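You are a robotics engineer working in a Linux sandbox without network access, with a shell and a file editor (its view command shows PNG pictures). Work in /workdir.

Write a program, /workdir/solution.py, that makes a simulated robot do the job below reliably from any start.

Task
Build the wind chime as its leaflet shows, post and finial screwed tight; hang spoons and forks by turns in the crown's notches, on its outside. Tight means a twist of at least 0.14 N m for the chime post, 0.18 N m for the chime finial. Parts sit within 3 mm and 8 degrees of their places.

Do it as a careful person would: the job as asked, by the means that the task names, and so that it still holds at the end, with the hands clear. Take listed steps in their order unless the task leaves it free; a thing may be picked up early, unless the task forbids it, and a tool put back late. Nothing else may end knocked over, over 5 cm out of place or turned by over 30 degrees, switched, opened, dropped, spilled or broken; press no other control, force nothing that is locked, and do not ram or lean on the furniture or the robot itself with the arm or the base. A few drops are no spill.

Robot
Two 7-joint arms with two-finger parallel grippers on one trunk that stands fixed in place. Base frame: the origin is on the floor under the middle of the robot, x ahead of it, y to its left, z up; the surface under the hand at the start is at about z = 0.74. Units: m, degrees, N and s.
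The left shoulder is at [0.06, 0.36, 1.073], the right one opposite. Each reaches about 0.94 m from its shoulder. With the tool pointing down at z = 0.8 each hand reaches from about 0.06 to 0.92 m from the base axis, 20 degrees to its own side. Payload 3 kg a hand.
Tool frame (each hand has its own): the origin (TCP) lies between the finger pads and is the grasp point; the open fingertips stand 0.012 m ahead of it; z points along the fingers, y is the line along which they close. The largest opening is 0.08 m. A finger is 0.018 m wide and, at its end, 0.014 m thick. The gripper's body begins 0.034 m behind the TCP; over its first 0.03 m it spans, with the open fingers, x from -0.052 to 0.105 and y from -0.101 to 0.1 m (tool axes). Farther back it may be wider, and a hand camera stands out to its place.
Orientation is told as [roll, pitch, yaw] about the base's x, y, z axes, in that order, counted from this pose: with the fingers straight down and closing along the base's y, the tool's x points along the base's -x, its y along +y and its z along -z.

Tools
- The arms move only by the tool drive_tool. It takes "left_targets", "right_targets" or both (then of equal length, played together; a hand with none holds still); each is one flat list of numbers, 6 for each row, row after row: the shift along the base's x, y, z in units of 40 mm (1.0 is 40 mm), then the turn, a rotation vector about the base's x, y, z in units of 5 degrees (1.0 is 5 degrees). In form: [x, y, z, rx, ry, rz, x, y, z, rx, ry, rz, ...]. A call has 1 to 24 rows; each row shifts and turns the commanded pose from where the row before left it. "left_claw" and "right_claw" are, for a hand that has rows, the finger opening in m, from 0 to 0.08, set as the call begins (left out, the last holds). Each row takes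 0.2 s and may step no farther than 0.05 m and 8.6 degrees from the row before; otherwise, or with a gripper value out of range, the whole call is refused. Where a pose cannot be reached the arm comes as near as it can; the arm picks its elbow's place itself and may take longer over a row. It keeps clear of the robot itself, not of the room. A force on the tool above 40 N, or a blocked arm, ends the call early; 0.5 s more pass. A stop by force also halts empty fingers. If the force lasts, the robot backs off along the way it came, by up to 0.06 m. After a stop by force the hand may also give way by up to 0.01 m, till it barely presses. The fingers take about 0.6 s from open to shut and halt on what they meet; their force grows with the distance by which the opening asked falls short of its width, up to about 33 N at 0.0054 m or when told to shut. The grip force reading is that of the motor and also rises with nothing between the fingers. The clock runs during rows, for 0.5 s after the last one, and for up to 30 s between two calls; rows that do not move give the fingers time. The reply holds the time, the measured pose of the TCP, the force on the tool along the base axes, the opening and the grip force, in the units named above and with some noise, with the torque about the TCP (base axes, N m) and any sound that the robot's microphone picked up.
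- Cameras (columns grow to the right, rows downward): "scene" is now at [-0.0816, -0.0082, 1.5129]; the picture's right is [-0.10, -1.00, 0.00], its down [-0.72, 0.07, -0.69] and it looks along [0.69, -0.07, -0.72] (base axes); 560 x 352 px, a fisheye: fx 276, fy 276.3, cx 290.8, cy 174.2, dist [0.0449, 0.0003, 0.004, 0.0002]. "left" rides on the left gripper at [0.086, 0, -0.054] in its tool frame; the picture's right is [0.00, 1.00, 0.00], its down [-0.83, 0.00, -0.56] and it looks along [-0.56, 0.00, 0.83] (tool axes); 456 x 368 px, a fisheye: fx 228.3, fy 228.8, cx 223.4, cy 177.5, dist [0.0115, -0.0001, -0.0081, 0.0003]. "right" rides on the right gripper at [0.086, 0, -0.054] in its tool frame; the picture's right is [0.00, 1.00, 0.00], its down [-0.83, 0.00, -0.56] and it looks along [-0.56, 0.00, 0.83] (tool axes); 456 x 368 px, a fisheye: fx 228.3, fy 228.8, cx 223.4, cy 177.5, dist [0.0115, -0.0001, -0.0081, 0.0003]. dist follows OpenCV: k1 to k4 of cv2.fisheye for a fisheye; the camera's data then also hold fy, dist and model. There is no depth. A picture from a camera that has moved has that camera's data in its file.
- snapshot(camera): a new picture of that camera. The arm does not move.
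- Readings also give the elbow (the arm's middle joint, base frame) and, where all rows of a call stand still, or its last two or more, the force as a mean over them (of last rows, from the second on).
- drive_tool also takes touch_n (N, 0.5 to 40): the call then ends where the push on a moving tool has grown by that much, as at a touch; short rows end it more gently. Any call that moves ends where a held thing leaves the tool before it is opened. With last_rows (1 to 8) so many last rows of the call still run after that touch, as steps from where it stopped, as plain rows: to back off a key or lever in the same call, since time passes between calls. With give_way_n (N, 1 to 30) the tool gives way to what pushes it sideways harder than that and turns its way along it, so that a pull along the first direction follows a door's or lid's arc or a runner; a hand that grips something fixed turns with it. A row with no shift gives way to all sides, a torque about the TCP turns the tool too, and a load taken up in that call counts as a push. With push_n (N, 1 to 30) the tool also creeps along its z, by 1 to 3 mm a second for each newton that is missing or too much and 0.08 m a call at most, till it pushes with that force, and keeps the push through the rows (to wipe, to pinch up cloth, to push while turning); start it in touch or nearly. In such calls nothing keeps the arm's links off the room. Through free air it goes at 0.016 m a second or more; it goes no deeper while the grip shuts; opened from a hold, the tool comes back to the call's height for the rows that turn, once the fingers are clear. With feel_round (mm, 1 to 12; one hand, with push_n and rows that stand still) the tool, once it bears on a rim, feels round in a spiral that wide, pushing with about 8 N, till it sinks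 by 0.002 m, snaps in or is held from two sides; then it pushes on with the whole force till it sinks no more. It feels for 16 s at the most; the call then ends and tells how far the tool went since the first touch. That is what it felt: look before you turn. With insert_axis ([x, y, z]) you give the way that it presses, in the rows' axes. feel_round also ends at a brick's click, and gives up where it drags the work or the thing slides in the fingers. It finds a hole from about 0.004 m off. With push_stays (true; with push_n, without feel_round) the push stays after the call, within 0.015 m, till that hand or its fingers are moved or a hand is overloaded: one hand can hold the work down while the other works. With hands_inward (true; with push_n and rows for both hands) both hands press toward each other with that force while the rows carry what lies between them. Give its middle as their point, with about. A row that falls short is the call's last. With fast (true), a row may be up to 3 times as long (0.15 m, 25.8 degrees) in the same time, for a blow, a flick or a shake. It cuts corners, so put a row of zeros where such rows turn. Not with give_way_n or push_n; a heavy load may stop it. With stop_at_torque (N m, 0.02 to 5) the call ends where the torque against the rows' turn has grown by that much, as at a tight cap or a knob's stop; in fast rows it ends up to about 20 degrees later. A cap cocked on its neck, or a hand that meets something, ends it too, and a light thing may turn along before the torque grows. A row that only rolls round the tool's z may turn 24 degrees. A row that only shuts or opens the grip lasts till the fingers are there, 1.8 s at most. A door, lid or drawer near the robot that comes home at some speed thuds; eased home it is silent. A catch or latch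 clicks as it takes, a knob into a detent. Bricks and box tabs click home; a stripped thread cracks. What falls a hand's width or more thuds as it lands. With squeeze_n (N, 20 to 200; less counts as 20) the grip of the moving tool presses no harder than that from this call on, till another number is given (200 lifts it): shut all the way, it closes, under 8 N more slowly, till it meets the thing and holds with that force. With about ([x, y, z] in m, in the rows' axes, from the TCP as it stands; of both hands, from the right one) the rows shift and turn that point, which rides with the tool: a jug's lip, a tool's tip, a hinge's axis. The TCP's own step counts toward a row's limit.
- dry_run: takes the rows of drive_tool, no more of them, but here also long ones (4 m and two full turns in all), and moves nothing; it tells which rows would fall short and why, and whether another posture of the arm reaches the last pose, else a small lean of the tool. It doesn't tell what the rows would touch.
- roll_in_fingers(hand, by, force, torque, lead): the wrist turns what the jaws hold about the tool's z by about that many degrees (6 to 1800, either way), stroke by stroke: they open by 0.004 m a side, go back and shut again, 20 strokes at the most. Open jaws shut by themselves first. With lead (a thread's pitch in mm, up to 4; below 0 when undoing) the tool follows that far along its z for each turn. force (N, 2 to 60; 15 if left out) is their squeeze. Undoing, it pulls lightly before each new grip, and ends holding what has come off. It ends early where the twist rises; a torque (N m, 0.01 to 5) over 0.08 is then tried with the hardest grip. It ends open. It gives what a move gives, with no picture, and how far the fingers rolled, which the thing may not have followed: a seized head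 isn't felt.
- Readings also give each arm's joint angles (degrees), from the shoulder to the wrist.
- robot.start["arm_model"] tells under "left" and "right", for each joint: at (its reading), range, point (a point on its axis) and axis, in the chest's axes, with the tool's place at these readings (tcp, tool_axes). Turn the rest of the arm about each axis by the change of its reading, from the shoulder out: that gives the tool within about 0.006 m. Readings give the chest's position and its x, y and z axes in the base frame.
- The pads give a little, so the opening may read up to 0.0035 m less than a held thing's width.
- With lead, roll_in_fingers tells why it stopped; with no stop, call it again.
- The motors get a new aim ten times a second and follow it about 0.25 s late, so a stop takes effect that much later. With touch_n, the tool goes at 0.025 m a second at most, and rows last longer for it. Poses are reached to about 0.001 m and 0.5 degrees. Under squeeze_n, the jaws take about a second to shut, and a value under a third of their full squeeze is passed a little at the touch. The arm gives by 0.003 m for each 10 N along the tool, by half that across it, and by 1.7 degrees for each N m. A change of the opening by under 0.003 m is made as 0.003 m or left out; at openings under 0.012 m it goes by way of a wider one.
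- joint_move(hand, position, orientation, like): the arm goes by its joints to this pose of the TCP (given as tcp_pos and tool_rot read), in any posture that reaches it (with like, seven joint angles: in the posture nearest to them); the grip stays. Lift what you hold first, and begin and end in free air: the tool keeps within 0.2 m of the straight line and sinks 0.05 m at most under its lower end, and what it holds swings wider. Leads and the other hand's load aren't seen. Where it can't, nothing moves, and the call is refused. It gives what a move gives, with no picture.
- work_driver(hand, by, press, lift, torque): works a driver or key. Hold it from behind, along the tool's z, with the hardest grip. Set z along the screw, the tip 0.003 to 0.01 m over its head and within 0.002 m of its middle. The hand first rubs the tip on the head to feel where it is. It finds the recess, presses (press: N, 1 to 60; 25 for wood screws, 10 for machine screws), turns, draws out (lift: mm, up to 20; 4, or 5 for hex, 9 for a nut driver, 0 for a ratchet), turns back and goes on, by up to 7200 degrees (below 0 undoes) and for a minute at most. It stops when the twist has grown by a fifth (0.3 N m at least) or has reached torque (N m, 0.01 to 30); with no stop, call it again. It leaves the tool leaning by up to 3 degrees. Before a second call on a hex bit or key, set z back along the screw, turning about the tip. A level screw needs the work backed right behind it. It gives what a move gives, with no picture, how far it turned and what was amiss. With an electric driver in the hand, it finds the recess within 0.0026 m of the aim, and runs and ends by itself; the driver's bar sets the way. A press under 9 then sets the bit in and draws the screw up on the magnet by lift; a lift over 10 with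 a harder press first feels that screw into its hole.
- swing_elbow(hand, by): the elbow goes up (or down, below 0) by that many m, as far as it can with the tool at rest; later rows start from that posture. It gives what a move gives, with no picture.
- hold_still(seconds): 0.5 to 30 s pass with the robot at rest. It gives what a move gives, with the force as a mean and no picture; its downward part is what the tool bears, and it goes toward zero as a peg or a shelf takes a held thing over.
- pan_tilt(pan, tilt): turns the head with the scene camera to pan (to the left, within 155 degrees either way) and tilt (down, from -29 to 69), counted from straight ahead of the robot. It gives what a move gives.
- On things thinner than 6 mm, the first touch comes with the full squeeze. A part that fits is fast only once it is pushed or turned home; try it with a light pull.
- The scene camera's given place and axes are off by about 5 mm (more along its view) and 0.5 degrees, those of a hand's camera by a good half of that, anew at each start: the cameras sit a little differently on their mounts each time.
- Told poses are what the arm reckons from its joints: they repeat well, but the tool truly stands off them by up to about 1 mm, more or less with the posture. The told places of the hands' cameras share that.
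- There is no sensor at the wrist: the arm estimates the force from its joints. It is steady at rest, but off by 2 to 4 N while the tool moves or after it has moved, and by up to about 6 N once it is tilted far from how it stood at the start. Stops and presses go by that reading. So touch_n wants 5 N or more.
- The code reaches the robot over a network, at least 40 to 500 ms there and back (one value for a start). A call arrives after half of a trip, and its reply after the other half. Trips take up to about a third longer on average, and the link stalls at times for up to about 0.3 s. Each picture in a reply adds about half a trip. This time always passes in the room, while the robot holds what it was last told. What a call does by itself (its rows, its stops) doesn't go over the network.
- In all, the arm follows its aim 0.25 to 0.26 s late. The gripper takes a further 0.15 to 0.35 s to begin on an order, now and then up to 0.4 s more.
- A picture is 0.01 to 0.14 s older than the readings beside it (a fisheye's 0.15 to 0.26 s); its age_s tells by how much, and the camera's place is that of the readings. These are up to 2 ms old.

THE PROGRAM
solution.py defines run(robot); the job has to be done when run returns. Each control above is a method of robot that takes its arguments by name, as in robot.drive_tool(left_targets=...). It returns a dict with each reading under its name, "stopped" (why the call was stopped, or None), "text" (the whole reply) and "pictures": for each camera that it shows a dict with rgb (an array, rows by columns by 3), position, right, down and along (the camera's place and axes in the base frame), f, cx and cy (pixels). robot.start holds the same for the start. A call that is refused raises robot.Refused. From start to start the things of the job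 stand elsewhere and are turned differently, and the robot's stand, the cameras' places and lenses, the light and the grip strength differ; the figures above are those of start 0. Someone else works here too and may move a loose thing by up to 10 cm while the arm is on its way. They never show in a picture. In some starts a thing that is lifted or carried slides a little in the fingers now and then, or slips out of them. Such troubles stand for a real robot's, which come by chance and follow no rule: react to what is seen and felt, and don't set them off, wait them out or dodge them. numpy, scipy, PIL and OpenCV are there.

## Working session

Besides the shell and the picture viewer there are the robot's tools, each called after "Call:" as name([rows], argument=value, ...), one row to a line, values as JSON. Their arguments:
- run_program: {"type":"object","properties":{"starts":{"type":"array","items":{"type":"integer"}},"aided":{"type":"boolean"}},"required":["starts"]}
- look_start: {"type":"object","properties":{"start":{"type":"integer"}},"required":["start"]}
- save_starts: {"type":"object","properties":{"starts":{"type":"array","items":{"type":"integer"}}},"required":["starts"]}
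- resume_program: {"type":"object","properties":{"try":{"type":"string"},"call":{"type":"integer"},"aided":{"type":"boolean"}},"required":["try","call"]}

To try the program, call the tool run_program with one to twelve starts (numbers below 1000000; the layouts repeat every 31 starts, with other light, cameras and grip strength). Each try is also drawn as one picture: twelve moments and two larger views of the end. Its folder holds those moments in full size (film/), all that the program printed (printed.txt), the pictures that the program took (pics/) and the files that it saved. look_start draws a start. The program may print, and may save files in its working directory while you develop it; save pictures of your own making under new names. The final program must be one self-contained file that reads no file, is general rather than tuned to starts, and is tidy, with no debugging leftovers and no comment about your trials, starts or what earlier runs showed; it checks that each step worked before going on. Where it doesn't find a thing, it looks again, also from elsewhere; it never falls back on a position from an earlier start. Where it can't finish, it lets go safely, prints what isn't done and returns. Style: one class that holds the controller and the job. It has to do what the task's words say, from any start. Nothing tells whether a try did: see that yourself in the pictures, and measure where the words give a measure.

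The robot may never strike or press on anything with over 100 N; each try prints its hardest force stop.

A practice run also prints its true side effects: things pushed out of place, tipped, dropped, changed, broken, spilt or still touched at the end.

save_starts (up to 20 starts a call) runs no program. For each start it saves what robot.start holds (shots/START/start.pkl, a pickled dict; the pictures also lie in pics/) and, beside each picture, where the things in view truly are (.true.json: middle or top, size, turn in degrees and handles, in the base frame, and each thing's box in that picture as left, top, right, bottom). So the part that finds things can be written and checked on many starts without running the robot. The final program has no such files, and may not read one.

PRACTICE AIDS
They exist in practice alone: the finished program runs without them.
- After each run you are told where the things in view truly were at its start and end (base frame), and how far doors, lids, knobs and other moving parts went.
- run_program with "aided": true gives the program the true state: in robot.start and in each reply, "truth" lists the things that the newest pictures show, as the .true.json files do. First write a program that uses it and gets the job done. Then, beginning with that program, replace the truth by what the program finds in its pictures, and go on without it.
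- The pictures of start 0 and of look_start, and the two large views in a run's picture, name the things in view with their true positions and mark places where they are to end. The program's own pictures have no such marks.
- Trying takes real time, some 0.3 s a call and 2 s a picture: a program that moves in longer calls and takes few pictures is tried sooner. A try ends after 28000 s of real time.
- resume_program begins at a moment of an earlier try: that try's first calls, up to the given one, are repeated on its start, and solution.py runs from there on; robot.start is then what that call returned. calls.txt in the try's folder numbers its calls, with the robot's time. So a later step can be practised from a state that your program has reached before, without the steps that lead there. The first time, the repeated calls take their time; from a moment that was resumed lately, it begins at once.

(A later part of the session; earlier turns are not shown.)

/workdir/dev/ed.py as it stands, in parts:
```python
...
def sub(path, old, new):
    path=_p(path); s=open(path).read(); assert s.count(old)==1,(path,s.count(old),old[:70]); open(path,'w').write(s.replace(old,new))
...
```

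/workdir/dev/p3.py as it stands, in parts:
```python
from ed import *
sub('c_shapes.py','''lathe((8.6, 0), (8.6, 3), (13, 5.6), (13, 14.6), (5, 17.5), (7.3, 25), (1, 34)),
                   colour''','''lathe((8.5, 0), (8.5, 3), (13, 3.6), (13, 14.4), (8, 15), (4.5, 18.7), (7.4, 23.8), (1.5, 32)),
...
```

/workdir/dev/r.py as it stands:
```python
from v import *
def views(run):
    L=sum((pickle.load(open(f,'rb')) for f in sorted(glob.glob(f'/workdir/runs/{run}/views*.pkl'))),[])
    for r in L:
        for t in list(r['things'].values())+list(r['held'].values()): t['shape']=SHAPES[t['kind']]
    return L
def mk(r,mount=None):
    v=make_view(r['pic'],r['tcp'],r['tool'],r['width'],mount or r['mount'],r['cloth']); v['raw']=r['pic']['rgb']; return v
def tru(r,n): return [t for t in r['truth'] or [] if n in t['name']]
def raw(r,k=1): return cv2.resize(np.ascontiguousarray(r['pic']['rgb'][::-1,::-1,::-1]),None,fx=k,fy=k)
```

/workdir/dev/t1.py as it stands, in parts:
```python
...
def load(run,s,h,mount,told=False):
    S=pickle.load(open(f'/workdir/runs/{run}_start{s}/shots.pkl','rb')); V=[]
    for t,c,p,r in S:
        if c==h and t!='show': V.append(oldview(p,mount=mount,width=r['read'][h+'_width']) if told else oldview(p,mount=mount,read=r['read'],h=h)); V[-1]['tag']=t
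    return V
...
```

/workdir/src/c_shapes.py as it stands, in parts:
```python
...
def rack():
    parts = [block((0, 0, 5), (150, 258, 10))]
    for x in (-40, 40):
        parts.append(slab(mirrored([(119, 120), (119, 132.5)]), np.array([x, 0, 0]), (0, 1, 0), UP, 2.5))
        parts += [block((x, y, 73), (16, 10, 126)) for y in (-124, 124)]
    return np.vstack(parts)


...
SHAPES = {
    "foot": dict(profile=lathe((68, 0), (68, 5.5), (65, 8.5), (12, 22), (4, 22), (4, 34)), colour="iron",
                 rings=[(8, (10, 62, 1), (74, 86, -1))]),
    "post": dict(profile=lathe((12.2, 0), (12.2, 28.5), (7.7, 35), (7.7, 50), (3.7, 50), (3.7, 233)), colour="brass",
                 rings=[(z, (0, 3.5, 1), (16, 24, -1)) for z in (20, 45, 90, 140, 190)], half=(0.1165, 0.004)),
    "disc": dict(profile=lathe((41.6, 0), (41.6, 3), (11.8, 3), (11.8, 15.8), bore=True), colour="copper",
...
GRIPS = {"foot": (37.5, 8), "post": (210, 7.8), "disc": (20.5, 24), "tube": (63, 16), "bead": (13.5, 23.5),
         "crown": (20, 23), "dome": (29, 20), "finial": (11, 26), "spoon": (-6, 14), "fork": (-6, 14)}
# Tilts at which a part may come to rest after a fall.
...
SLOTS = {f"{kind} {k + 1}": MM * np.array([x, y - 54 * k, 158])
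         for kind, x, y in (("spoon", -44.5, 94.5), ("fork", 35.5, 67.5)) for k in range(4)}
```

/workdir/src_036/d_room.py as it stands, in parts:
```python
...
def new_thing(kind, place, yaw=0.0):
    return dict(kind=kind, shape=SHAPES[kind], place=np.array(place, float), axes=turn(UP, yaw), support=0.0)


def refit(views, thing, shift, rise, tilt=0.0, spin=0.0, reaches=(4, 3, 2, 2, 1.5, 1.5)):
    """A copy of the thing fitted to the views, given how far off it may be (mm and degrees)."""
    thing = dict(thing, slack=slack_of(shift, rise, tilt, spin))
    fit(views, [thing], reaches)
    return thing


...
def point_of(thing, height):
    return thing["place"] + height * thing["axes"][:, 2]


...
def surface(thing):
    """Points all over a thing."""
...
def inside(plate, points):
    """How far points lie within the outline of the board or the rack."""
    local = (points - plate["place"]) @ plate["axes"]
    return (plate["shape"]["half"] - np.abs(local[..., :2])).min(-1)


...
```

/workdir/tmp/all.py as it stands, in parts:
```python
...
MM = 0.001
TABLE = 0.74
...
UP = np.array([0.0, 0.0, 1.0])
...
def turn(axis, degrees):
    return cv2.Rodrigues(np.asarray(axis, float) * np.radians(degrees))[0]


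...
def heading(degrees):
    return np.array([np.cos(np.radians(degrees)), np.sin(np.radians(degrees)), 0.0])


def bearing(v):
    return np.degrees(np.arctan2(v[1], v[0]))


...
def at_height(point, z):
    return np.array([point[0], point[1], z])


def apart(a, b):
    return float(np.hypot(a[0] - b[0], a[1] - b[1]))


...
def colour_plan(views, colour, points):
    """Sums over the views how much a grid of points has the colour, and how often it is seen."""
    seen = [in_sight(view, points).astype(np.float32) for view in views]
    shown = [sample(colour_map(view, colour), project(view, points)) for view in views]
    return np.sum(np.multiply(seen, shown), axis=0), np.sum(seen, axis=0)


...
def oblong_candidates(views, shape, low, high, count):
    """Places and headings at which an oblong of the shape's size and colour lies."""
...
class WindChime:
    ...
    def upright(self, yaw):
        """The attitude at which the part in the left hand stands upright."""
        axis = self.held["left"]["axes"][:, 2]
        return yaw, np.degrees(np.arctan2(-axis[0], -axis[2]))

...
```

```bash
cd /workdir; sed -n 108,278p src/b_see.py; cat dev/v.py; ls runs | tail -30 | tr '\n' ' '; ls runs/036_start50 | tr '\n' ' '
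```

```text
    share = (np.arange(len(index)) - (np.cumsum(count) - count)[index] + 0.5) / count[index]
    return wires[index, 0] + share[:, None] * span[index], unit(span)[index]


def outline(view, thing):
    """The edges of a thing that a view should show: points, pixels and unit normals."""
    shape, place, axes = thing["shape"], thing["place"], thing["axes"]
    eye = (view["eye"] - place) @ axes
    step = max(2.5 * np.linalg.norm(eye) / view["f"], 0.0008)
    wires = shape.get("wires", np.zeros((0, 4, 3)))
    front = (wires[:, 2:] * (eye - wires[:, :1])).sum(-1) > 0
    points, tangents = along_wires(wires[front[:, 0] != front[:, 1]], step)
    if "profile" in shape:
        clear = ~behind_lathe(shape["profile"], points, eye)
        more = lathe_outline(shape["profile"], eye, step)
        points, tangents = np.vstack([points[clear], more[0]]), np.vstack([tangents[clear], more[1]])
    points, tangents = place + points @ axes.T, tangents @ axes.T
    seen = in_sight(view, points)
    for other in thing.get("behind", []) + view.get("behind", []):
        seen &= ~hidden_by(other, points, view["eye"])
    points, tangents = points[seen], tangents[seen]
    pixels = project(view, points)
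    return points, pixels, unit(project(view, points + 1e-4 * tangents) - pixels) @ [[0, 1], [-1, 0]]


def edge_strength(view, pixels, normals, offsets):
    """Colour contrast across each edge point, at the given offsets along its normal."""
    across = pixels[:, None] + offsets[:, None] * normals[:, None]
    half, aside = 0.6 * normals[:, None], normals[:, None] @ [[0, 0.8], [-0.8, 0]]
    a, b = (sample(view["rgb"], across + s * half + aside) + sample(view["rgb"], across + s * half - aside)
            for s in (-1, 1))
    return np.linalg.norm(a - b, axis=-1) / np.sqrt(np.linalg.norm(a + b, axis=-1) + 60)


def edge_pull(view, thing, reach):
    """For each edge point: its place, pixels per metre across it, offset to the edge, weight."""
    points, pixels, normals = outline(view, thing)
    if len(points) < 3:
        return np.zeros((0, 3)), np.zeros((0, 3)), np.zeros(0), np.zeros(0)
    offsets = np.arange(-np.ceil(reach * 2) - 2, np.ceil(reach * 2) + 3) / 2
    strength = edge_strength(view, pixels, normals, offsets)
    left, middle, right = strength[:, :-2], strength[:, 1:-1], strength[:, 2:]
    peak = (middle >= left) & (middle > right)
    where = offsets[1:-1] + 0.25 * (right - left) / np.maximum(2 * middle - left - right, 1e-6)
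    merit = peak * middle / (middle + 0.8) * np.clip(1 - (where / (reach + 0.5)) ** 2, 0, 1) ** 2
    best = np.arange(len(points)), merit.argmax(1)
    gain = np.stack([((project(view, points + 1e-4 * e) - pixels) * normals).sum(1) for e in np.eye(3)], 1)
    return points, gain * 1e4, np.where(merit[best] > 0, where[best], 0), merit[best]


def slack_of(shift, rise, tilt=0.0, spin=0.0):
    """How far a thing may be off, in mm and degrees, as columns of shifts and turns along the base axes."""
    return np.diag([shift * MM, shift * MM, rise * MM, *np.radians([tilt, tilt, spin])])


def fit(views, things, reaches, mount=None):
    """Moves the things within their slack, and the camera's mount if given, till their outlines lie on the edges."""
    slack = linalg.block_diag(*[thing["slack"] for thing in things], slack_of(4, 4, 0.5, 0.5) * bool(mount))
    moved = np.zeros(len(slack))
    for reach in reaches:
        matrix, target = np.eye(len(slack)), -moved
        for k, thing in enumerate(things):
            merits = []
            for view in views:
                points, gain, offset, merit = edge_pull(view, thing, reach)
                rows = np.zeros((len(points), len(slack)))
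                rows[:, 6 * k:6 * k + 6] = np.c_[gain, np.cross(points - thing["place"], gain)]
                rows[:, -6:] = -np.c_[gain @ view["tool"], np.cross(points - view["eye"], gain) @ view["tool"]]
                rows = rows @ slack
                weight = merit * 150 / (len(points) + 50)
                matrix += rows.T @ (rows * weight[:, None])
                target = target + rows.T @ (weight * offset)
                merits.append(merit)
            merits = np.concatenate(merits)
            thing["support"] = float(merits.sum() / max(len(merits), 15))
        change = np.linalg.solve(matrix, target)
        moved += change
        change = (slack @ change).reshape(-1, 2, 3)
        for thing, (shift, spin) in zip(things, change):
            thing["place"] = thing["place"] + shift
            thing["axes"] = cv2.Rodrigues(spin)[0] @ thing["axes"]
        if mount:
            mount[:] = mount[0] + change[-1, 0], mount[1] @ cv2.Rodrigues(change[-1, 1])[0].T
            for view in views:
                mount_view(view, mount)


# ---------------------------------------------------------------- searching

def colour_map(view, colour):
    """How much each pixel looks like one of the job's materials, from 0 to 1."""
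    if colour not in view["colours"]:
        red, green, blue = np.moveaxis(np.log(view["rgb"] + 4) - view["cloth"], -1, 0)
        u, v = red - green, blue - green
        margins = {
            "cloth": [0.11 - np.abs(u), 0.13 - np.abs(v), green + 0.9],
            "wood": [u - 0.14, 0.46 - u, -0.11 - v, v + 0.45, green],
            "teal": [-0.2 - u],
            "copper": [u + 0.33 * v - 0.33],
            "brass": [-0.2 - v - 0.8 * u, -0.25 - v],
            "silver": [u + v - 0.08, 0.36 - u, u + 0.1, green + 0.3],
            "iron": [u + v - 0.08, 0.36 - u, u, 0.05 - green],
        }[colour]
        view["colours"][colour] = np.clip(0.5 + np.min(margins, axis=0) / 0.08, 0, 1).astype(np.float32)
    return view["colours"][colour]


def cloth_colour(view):
    """The logarithm of the green table top's colour, to judge the other colours by."""
    logs = np.log(view["rgb"] + 4).reshape(-1, 3)
    u, v = logs[:, 0] - logs[:, 1], logs[:, 2] - logs[:, 1]
    green = (np.abs(u + 0.02) < 0.18) & (np.abs(v + 0.2) < 0.2) & (u + v < -0.11) & (logs[:, 1] > 3.6)
    return np.median(logs[green], axis=0) if green.sum() > 500 else np.log([95, 95, 78])


def ground_grid(low, high, step):
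    x, y = (np.arange(a, b + step / 2, step) for a, b in zip(low, high))
    return np.stack(np.meshgrid(x, y, [0.0], indexing="ij"), -1)[:, :, 0]


def colour_plan(views, colour, points):
    """Sums over the views how much a grid of points has the colour, and how often it is seen."""
    seen = [in_sight(view, points).astype(np.float32) for view in views]
    shown = [sample(colour_map(view, colour), project(view, points)) for view in views]
    return np.sum(np.multiply(seen, shown), axis=0), np.sum(seen, axis=0)


def peaks(score, size, count):
    found = np.argwhere((score == ndimage.maximum_filter(score, size)) & (score > 0.12))
    return sorted(map(tuple, found), key=lambda index: -score[index])[:count]


def round_candidates(views, shape, low, high, count):
    """Places between two corners where the colours lie as a round part's would."""
    step, border = 0.003, 0.1
    grid = ground_grid(np.subtract(low, border), np.add(high, border), step)
    radius = np.hypot(*np.mgrid[-32:33, -32:33]) * step / MM
    score = 0
    for z, *rings in shape["rings"]:
        total, seen = colour_plan(views, shape["colour"], grid + (TABLE + 0.004 + z * MM) * UP)
        for inner, outer, weight in rings:
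            kernel = ((radius >= inner) & (radius <= outer)).astype(np.float32)
            kernel /= kernel.sum()
            score = score + weight * cv2.filter2D(total, -1, kernel) / (cv2.filter2D(seen, -1, kernel) + 0.3)
    score = score * ((grid[..., :2] >= low) & (grid[..., :2] <= high)).all(-1) / len(shape["rings"])
    return [(grid[index], score[index]) for index in peaks(score, 9, count)]


def oblong_candidates(views, shape, low, high, count):
    """Places and headings at which an oblong of the shape's size and colour lies."""
    step, border = 0.004, 0.22
    grid = ground_grid(np.subtract(low, border), np.add(high, border), step) + (TABLE + 0.009) * UP
    total, seen = colour_plan(views, shape["colour"], grid)
    if shape["colour"] == "wood":
        total = (total - colour_plan(views, "cloth", grid)[0]) / 2
    offsets = np.moveaxis(np.mgrid[-55:56, -55:56], 0, -1) * step
    yaws, scores = np.arange(-90, 90, 3.0), []
    for yaw in yaws:
        beyond = (np.abs(offsets @ turn(UP, yaw)[:2, :2]) - shape["half"]).max(-1)
        inner, outer = (np.abs(beyond + middle) < 0.01 for middle in (0.01, -0.01))
        scores.append(cv2.filter2D(total / (seen + 0.3), -1, inner / inner.sum() - outer / outer.sum()))
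    score = np.max(scores, axis=0) * ((grid[..., :2] >= low) & (grid[..., :2] <= high)).all(-1)
    best = np.argmax(scores, axis=0)
    return [(at_height(grid[index], TABLE), yaws[best[index]], score[index]) for index in peaks(score, 13, count)]


# ---------------------------------------------------------------- silhouettes

CELL, CELLS = 0.0007, 96


import sys,pickle,glob
sys.path.insert(0,'/workdir/dev')
import tools as T
_src=''.join(open(f).read() for f in sorted(glob.glob('/workdir/src/*.py'))); open('/workdir/tmp/all.py','w').write(_src); exec(compile(_src,'/workdir/tmp/all.py','exec'))
np.set_printoptions(precision=4,suppress=True,linewidth=200)
CAMERA_PLACE = np.array([0.0864, 0.0, -0.0545])
CAMERA_AXES = np.array([[0, 1, 0], [-0.8272, 0, -0.5619], [-0.5619, 0, 0.8272]])
def nominal(): return [CAMERA_PLACE.copy(),CAMERA_AXES.copy()]
def oldview(p,width=0.08,mount=None,read=None,h=None):
    if read: tcp=np.array(read[h+'_tcp_pos']); R=T.rpy(*read[h+'_tool_rot']); width=read[h+'_width']
    else:
        R=Rotation.from_matrix(np.array([p['right'],p['down'],p['along']]).T@CAMERA_AXES).as_matrix(); tcp=p['position']-R@CAMERA_PLACE
    v=make_view(p,tcp,R,width,mount or nominal()); v['raw']=p['rgb']; return v
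def overlay(v,things,size=420,pad=8,dots=True,box=None):
    O=[outline(v,t) for t in things]; P=np.vstack([o[1] for o in O])
    if len(P)==0: P=project(v,things[0]['place'])[None]
    c=(P.min(0)+P.max(0))/2; half=(P.max(0)-P.min(0)).max()/2+pad
    if box: c,half=project(v,np.array(box[0],float)),box[1]
    k=size/2/half; M=np.array([[-k,0,size/2+k*c[0]],[0,-k,size/2+k*c[1]]])
    raw=v['raw'] if 'raw' in v else v['rgb'].astype(np.uint8)
    im=cv2.warpAffine(np.ascontiguousarray(raw[...,::-1]),M,(size,size),flags=cv2.INTER_CUBIC)
    if dots:
        for p in P: cv2.circle(im,tuple(np.round((M@[p[0],p[1],1])*8).astype(int)),8,(255,255,0),-1,cv2.LINE_AA,3)
    return im
def save(ims,n=4,name='a'): cv2.imwrite(f'/workdir/tmp/{name}.png',T.tile(ims,n))
def plane(v,o,ex,ey,w,h,res,grid=0.005):
    u=(np.arange(int(w/res))-int(w/res)/2+.5)*res; y=(np.arange(int(h/res))-int(h/res)/2+.5)*res
    P=np.asarray(o,float)+u[None,:,None]*np.asarray(ex,float)+y[:,None,None]*np.asarray(ey,float)
    uv=project(v,P).astype(np.float32)
    im=cv2.remap(np.ascontiguousarray(v['raw'][...,::-1]),uv[...,0],uv[...,1],cv2.INTER_CUBIC)
    H,W=im.shape[:2]
    for i in range(-40,41):
        for j in range(-40,41):
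            x=int(round(W/2-.5+i*grid/res)); y=int(round(H/2-.5+j*grid/res))
            if 0<=x<W and 0<=y<H: cv2.circle(im,(x,y),2 if i==j==0 else 1,(255,255,0) if (i and j) else (255,0,255),-1)
    return im
034_start41 034_start42 034_start43 034_start44 035_start39 035_start41 035_start42 035_start43 036_start45 036_start46 036_start47 036_start48 036_start49 036_start50 036_start51 036_start52 036_start53 036_start54 036_start55 036_start56 037_start57 037_start58 037_start59 037_start60 037_start61 037_start62 037_start63 037_start64 037_start65 037_start66 calls.txt film film.png log.txt pics printed.txt solution.py state_0.pkl state_1005.pkl state_1017.pkl state_114.pkl state_177.pkl state_240.pkl state_276.pkl state_346.pkl state_361.pkl state_371.pkl state_41.pkl state_453.pkl state_463.pkl state_578.pkl state_612.pkl state_684.pkl state_701.pkl state_711.pkl state_732.pkl state_742.pkl state_828.pkl state_831.pkl state_861.pkl state_890.pkl state_918.pkl state_945.pkl state_957.pkl state_969.pkl state_981.pkl state_993.pkl views00.pkl views01.pkl views02.pkl views03.pkl views04.pkl 
```

```bash
cd /workdir; grep -h -A3 "hook_on" runs/03[467]_*/log.txt | grep " held " | tr -d '[]' | awk '{p=sqrt($5^2+$6^2); print int(p+0.5), int(sqrt($2^2+$3^2+$4^2)+0.5)}' | sort -n | uniq -c | tr '\n' ';'; echo; grep -h " close spoon\| close fork" runs/036_*/log.txt | tr -d '[]' | awk '{print int(sqrt($7^2+$8^2)*57.3+.5)}' | sort -n | uniq -c | tr '\n' ';'; echo; for s in 50 56; do grep -n "^#.*attempt\|^#.* hang spoon 4\|Trouble" runs/036_start$s/log.txt | head -4; grep -B3 -m1 "Trouble" runs/036_start$s/log.txt | cut -c1-200; done; cat dev/slips.py
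```

```text
     51 0 0;     49 0 1;      6 0 2;     32 1 0;     28 1 1;      5 1 2;      1 1 3;      2 2 0;      4 2 1;      1 3 0;      4 3 1;      1 4 3;      1 5 1;      1 12 3;      1 15 3;
    146 0;    114 1;      5 2;
622:Trouble: the crown slipped out of the fingers
921:Trouble: the crown slipped out of the fingers
1482:Trouble: the finial slipped out of the fingers
1537:Trouble: the finial slipped out of the fingers
      .360 drive l t665 [0.8513, 0.14, 0.8184] [0.1, -16.0, -22.4] F [-0.3, 1.8, -3.9] Tz -0.08 w 0.0221 28.7 q 11 63 6 63 -5 39 -6
      .361 drive l t667 [0.7902, 0.0814, 0.818] [-0.1, -17.2, -34.6] F [1.1, 1.5, 0.4] Tz -0.17 w 0.0 21.6 q 12 54 11 80 -7 30 -12
    >> 361 stopped in row 9 (left hand): the held thing left the tool; the commanded pose is now the measured one
Trouble: the crown slipped out of the fingers
495:Trouble: the tube slipped out of the fingers
1010:Trouble: the spoon 1 slipped out of the fingers
1184:#671 hang spoon 4
1237:Trouble: the spoon 4 slipped out of the fingers
      .288 drive l t624 [0.7749, 0.2644, 0.8104] [-0.1, 0.1, -7.7] F [-1.0, 1.2, -0.5] Tz 0.15 w 0.0158 41.1 q 15 50 -10 83 10 48 -5
      .289 drive l t626 [0.775, 0.2648, 0.8406] [-0.1, 0.1, -7.7] F [-1.2, 1.6, -1.3] Tz 0.16 w 0.0 31.8 q 15 47 -10 83 9 51 -5
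    >> 289 stopped in row 5 (left hand): the held thing left the tool; the commanded pose is now the measured one
Trouble: the tube slipped out of the fingers
import glob,re,sys
for f in sorted(glob.glob('/workdir/runs/0*/log.txt')):
    L=open(f).read().split('\n'); run=f.split('/')[-2]
    for i,l in enumerate(L):
        m=re.match(r'Trouble: the (.*) slipped out',l)
        if m:
            j=max(k for k in range(i) if L[k].startswith('      .')); s=max(k for k in range(i) if L[k].lstrip().startswith('#'))
            t=re.findall(r'\[[^\]]*\]',L[j])
            print(run,m.group(1).ljust(8),t[0],L[s].split()[1], 'thud'*sum('thud' in x for x in L[j:i]))
```

```bash
cd /workdir; python dev/slips.py | awk '{print $1}' | sort | uniq -c | awk '{print $1}' | sort -n | uniq -c | tr '\n' ';'; echo; python dev/slips.py | grep "spoon\|fork" | grep -v "^037"; python dev/slips.py | grep -v "^037\|spoon\|fork" | awk '{print $2}' | sort | uniq -c | tr '\n' ';'; grep -n "Trouble" runs/036_start50/log.txt | cut -c1-80 | sed -n 4,6p;  grep -B3 -m1 "Trouble: the spoon 4" runs/036_start5[06]/log.txt | cut -c1-170; ls runs/036_start56/state* | tr '\n' ' ' | sed 's/runs.036_start56.//g'
```

```text
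     10 1;      8 2;      4 3;      6 4;      3 5;      1 6;
027_start11 fork 4   [0.4796, -0.4206, 1.1039] find_on_post thud
027_start3 fork 3   [0.6333, -0.4191, 1.0221] close_in thud
027_start7 fork 4   [0.7432, -0.3819, 1.0375] close_in thud
034_start36 spoon 2  [0.5591, -0.0799, 1.0642] sight_notch thud
036_start50 spoon 4  [0.7794, -0.1596, 1.003] facing thud
036_start56 spoon 1  [0.6401, -0.2628, 0.9096] study 
036_start56 spoon 4  [0.6274, -0.2761, 1.1675] facing thud
      5 bead;      2 crown;      2 disc;      2 dome;     18 finial;      1 post;      4 tube;1537:Trouble: the finial slipped out of the fingers
1910:Trouble: the spoon 4 slipped out of the fingers
1937:Trouble: the spoon 4 is lost
runs/036_start50/log.txt-      .945 drive r t1854 [0.7794, -0.1596, 1.003] [0.0, 0.1, 135.3] F [0.6, -1.9, 1.2] Tz 0.06 w 0.0 20.0 q -1 44 26 68 -19 72 -111
runs/036_start50/log.txt-    >> 945 heard: thud, thud
runs/036_start50/log.txt-    >> 945 stopped in row 13 (right hand): the held thing left the tool; the commanded pose is now the measured one
runs/036_start50/log.txt:Trouble: the spoon 4 slipped out of the fingers
--
runs/036_start56/log.txt-      .701 drive r t1564 [0.6274, -0.2761, 1.1675] [-0.2, 0.1, 75.2] F [-0.1, -0.6, -1.0] Tz -0.07 w 0.0 28.0 q 1 2 8 102 0 76 -67
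runs/036_start56/log.txt-    >> 701 heard: thud, thud
runs/036_start56/log.txt-    >> 701 stopped in row 20 (right hand): the held thing left the tool; the commanded pose is now the measured one
runs/036_start56/log.txt:Trouble: the spoon 4 slipped out of the fingers
state_0.pkl state_151.pkl state_215.pkl state_276.pkl state_289.pkl state_297.pkl state_336.pkl state_41.pkl state_414.pkl state_444.pkl state_472.pkl state_510.pkl state_560.pkl state_563.pkl state_575.pkl state_587.pkl state_615.pkl state_645.pkl state_671.pkl state_701.pkl state_715.pkl state_728.pkl state_741.pkl state_754.pkl state_767.pkl state_780.pkl 
```

```bash
cd /workdir; cat dev/ed.py; cat > dev/e80.py <<'EOF'
from ed import *
sub('c_shapes', '''"spoon": (-6, 14), "fork": (-6, 14)}''', '''"spoon": (-6, 14), "fork": (-6, 14),
         "spoon's end": (-114, 27), "fork's end": (-114, 21)}''')
open('../src/d_room.py','a').write('''

# ---------------------------------------------------------------- fallen spoons and forks

def toppled(kind, middle, toward, tilt, flip):
    """A spoon or fork whose top is tipped toward a heading, resting on a floor with its middle over a place."""
    axes = turn(UP, toward) @ turn([0, 1, 0], tilt) @ turn(UP, flip)
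    piece = dict(new_thing(kind, middle + 0.068 * axes[:, 2]), axes=axes, fallen=True)
    return dict(piece, place=piece["place"] + (middle[2] - surface(piece)[:, 2].min()) * UP)


def leaning_guesses(kind, rack):
    """The ways in which a spoon or fork may stand on the rack's base against a rail."""
    for (x, side), tilt, flip in itertools.product(((-40, 1), (-40, -1), (40, 1)), (9, 15, 21, 27), (0, 180)):
        piece = toppled(kind, 0.01 * UP, 90 - 90 * side, tilt, flip)
        points = surface(piece)
        front = (side * points[(points[:, 2] > 0.118) & (points[:, 2] < 0.134), 0]).max()
        for y in range(-110, 111, 5):
            place = piece["place"] + (x * MM - side * (front + 0.0012), y * MM, 0)
            yield dict(piece, place=rack["place"] + rack["axes"] @ place, axes=rack["axes"] @ piece["axes"])


def lying_guesses(kind, place, yaw):
    """The ways in which a spoon or fork may lie about a place, along a heading."""
    ways = itertools.product((yaw, yaw + 180), (84, 91), (0, 180))
    for way, along, aside in itertools.product(ways, (-16, -8, 0, 8, 16), (-3, 0, 3)):
        yield toppled(kind, place + MM * turn(UP, yaw) @ (along, aside, 0), *way)


def shade(views, piece):
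    """How much more a spoon's or fork's place has its colour than the ground beside it."""
    heights = np.linspace(-0.125, -0.005, 16)
    line = np.stack([np.interp(heights, [-0.084, -0.058], [0.008, 0]), 0 * heights, heights], 1)
    lines = piece["place"] + (line + [[(0, aside, 0)] for aside in (0, -0.018, 0.018)]) @ piece["axes"].T
    total, seen = colour_plan(views, piece["shape"]["colour"], lines)
    share = total.sum(1) / (seen.sum(1) + 8)
    return share[0] - share[1:].mean()


def fallen_poses(views, guesses):
    """Fits guesses at a fallen spoon or fork; gives the better ones, the best first."""
    for reaches in ((4, 3), (4, 3, 2, 2)):
        guesses = [refit(views, guess, 3, 2, 4, 4, reaches) for guess in guesses]
        for piece in guesses:
            piece["merit"] = piece["support"] + 0.3 * shade(views, piece)
        guesses = sorted(guesses, key=lambda piece: -piece["merit"])[:60]
    return guesses


def attitude_along(piece):
    """The yaw and lean of a hand that points down a spoon's or fork's handle, with its camera off the hook's side."""
    yaw, axis = bearing(piece["axes"][:, 1]) - 90, piece["axes"][:, 2]
    return yaw, np.degrees(np.arctan2(-axis @ heading(yaw), axis[2]))


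def righting_lean(held):
    """The lean of a hand at which the thing that it holds stands upright."""
    return np.degrees(np.arctan2(-held["axes"][0, 2], -held["axes"][2, 2]))
''')
EOF
cd dev; python e80.py; cat > t80.py <<'EOF'
from r import *
import time
E=pickle.load(open('/workdir/tmp/drops2.pkl','rb'))
mid=lambda p:point_of(p,-.068)+.004*p['axes'][:,0]
def cands(V,kind,rack,middle,radius,racked):
    floor=lambda p:TABLE+.01*(inside(rack,p)>0)
    G=list(leaning_guesses(kind,rack))
    for place,yaw,_ in oblong_candidates(V,SHAPES[kind],middle[:2]-radius,middle[:2]+radius,4):
        G+=lying_guesses(kind,at_height(place,floor(place)),yaw)
    G=[g for g in G if apart(mid(g),middle)<1.5*radius]
    return [g for g in fallen_poses(V,G) if all(np.linalg.norm(mid(g)-mid(o))>.02 for o in racked)]
for i,e in enumerate(E):
    if i%2!=int(sys.argv[1]): continue
    kind=e['name'].split()[0]; T=e['near'][0]['things']; rack=T['rack']; racked=[t for n,t in T.items() if n in SLOTS]
    o=''
    for V,m,rad in (([mk(r) for r in e['over']],np.array([.7,-.3,0]),.3),([mk(r) for r in e['near'][:3]],e['c'],.04)):
        t0=time.process_time(); G=cands(V,kind,rack,m,rad,racked)
        if not G: o+=' none |'; continue
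        b=G[0]; k=next((k for k,g in enumerate(G) if np.linalg.norm(mid(g)-e['c'])<.025),-1)
        o+=' d%3.0f m%.2f s%.2f t%3.0f h%4.1f rank%d %.0fs |'%(np.linalg.norm(mid(b)-e['c'])*1000,b['merit'],b['support'],np.degrees(np.arccos(b['axes'][2,2])),b['axes'][2,0],k,time.process_time()-t0)
    print(i,e['name'],e['t'].get('tilt'),'in' if inside(rack,e['c'])>0 else '  ',o,flush=True)
EOF
(python t80.py 0 > ../tmp/o0.txt 2>&1 & python t80.py 1 > ../tmp/o1.txt 2>&1; wait); cat ../tmp/o0.txt ../tmp/o1.txt | sort -n
```

```text
import re,glob
def _p(path): return glob.glob('/workdir/src/'+path.replace('.py','')+'*.py')[0]
def sub(path, old, new):
    path=_p(path); s=open(path).read(); assert s.count(old)==1,(path,s.count(old),old[:70]); open(path,'w').write(s.replace(old,new))
def method(path, name, new):
    """replace a whole method (or function) by name"""
    path=_p(path); s=open(path).read()
    m=re.search(r'^( *)def %s\(' % name, s, re.M); ind=m.group(1)
    e=re.compile(r'^(?: {0,%d})\S' % len(ind), re.M).search(s, s.index('\n', m.start())+1)
    end=e.start() if e else len(s)
    tail=s[m.start():end]; blanks=tail[len(tail.rstrip('\n')):]
    open(path,'w').write(s[:m.start()]+(new.strip('\n')+blanks if new.strip() else '')+s[end:])
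0 spoon 1 90     d  0 m1.03 s0.78 t 89 h 1.0 rank0 6s | d  1 m0.98 s0.73 t 90 h 1.0 rank0 1s |
1 fork 1 21 in  d 45 m0.72 s0.72 t 21 h-0.3 rank32 6s | d  3 m0.65 s0.49 t 21 h 0.4 rank0 4s |
2 fork 3 3 in  d107 m0.72 s0.72 t 20 h-0.3 rank2 6s | d  2 m0.46 s0.39 t 15 h-0.3 rank0 3s |
3 spoon 4 100     d  3 m1.02 s0.78 t100 h-1.0 rank0 6s | d  2 m0.81 s0.60 t 98 h-1.0 rank0 1s |
4 fork 2 24 in  d  2 m0.79 s0.61 t 24 h 0.4 rank0 7s | d  1 m0.56 s0.44 t 26 h 0.4 rank0 4s |
5 fork 4 89     d191 m0.79 s0.62 t 25 h 0.4 rank-1 7s | d  2 m0.73 s0.58 t 88 h-1.0 rank0 1s |
6 spoon 4 90     d  1 m1.04 s0.79 t 89 h 1.0 rank0 6s | d  2 m0.93 s0.70 t 90 h 1.0 rank0 1s |
7 fork 2 32 in  d330 m0.68 s0.49 t 90 h-1.0 rank-1 6s | d 54 m0.51 s0.51 t 10 h-0.1 rank-1 4s |
8 fork 4 83 in  d  4 m0.81 s0.62 t 84 h 1.0 rank0 7s | d 81 m0.80 s0.58 t 22 h 0.4 rank2 3s |
9 spoon 2 90     d  2 m0.99 s0.73 t 89 h 1.0 rank0 6s | d  1 m0.90 s0.66 t 90 h 1.0 rank0 1s |
10 spoon 4 84     d102 m0.98 s0.73 t 89 h 1.0 rank32 6s | d  1 m0.91 s0.68 t 84 h 1.0 rank0 1s |
11 fork 2 23 in  d202 m0.71 s0.58 t 92 h-1.0 rank7 6s | d  2 m0.56 s0.44 t 22 h 0.4 rank0 5s |
12 fork 4 89 in  d  2 m0.73 s0.58 t 89 h-1.0 rank0 6s | d 71 m0.68 s0.51 t 23 h 0.4 rank1 4s |
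13 spoon 1 90     d  1 m1.02 s0.78 t 90 h 1.0 rank0 6s | d  1 m0.95 s0.71 t 89 h 1.0 rank0 1s |
14 fork 1 23 in  d  4 m0.78 s0.67 t 26 h 0.4 rank0 7s | d  4 m0.54 s0.42 t 22 h 0.4 rank0 4s |
15 fork 3 89 in  d  1 m0.80 s0.64 t 88 h-1.0 rank0 7s | d  1 m0.69 s0.49 t 89 h-1.0 rank0 4s |
16 spoon 2 79 in  d313 m0.75 s0.75 t 87 h 0.9 rank-1 6s | d 84 m0.35 s0.34 t 28 h-0.5 rank-1 3s |
17 spoon 4 13 in  d148 m0.91 s0.69 t 79 h 1.0 rank-1 7s | d  3 m0.54 s0.56 t 14 h-0.2 rank0 3s |
18 fork 2 17 in  d128 m0.59 s0.59 t 21 h 0.4 rank-1 6s | d 64 m0.44 s0.25 t 97 h 1.0 rank-1 4s |
19 spoon 4 90     d  2 m0.98 s0.77 t 91 h 1.0 rank0 7s | d  1 m0.89 s0.67 t 90 h 1.0 rank0 1s |
20 fork 4 83 in  d  4 m0.79 s0.60 t 85 h 1.0 rank0 6s | d  1 m0.70 s0.53 t 83 h 1.0 rank0 5s |
21 spoon 4 90     d  3 m0.98 s0.74 t 89 h 1.0 rank0 7s | d  1 m0.90 s0.67 t 89 h 1.0 rank0 2s |
22 fork 2 89     d199 m0.77 s0.59 t 82 h-1.0 rank-1 7s | d  2 m0.78 s0.61 t 89 h 1.0 rank0 2s |
23 fork 4 83 in  d 75 m0.70 s0.60 t 93 h-0.9 rank1 7s | d  2 m0.75 s0.55 t 83 h 1.0 rank0 3s |
24 spoon 2 90     d  2 m1.01 s0.78 t 89 h 1.0 rank0 7s | d  2 m0.88 s0.68 t 89 h 1.0 rank0 1s |
25 fork 2 24 in  d  2 m0.69 s0.54 t 23 h 0.4 rank0 7s | d  7 m0.54 s0.42 t 21 h 0.4 rank0 4s |
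26 fork 4 168 in  d 71 m0.70 s0.56 t 23 h 0.4 rank-1 7s | d  3 m0.57 s0.41 t 15 h 0.3 rank0 5s |
27 spoon 1 12 in  d  4 m0.70 s0.62 t 14 h-0.2 rank0 5s | d  2 m0.45 s0.47 t 14 h-0.2 rank0 3s |
28 spoon 3 84     d 22 m0.89 s0.66 t 85 h 1.0 rank0 5s | d  4 m0.97 s0.77 t 84 h 1.0 rank0 1s |
29 spoon 3 84     d  1 m0.89 s0.66 t 85 h 1.0 rank0 5s | d  3 m1.00 s0.78 t 84 h 1.0 rank0 1s |
```

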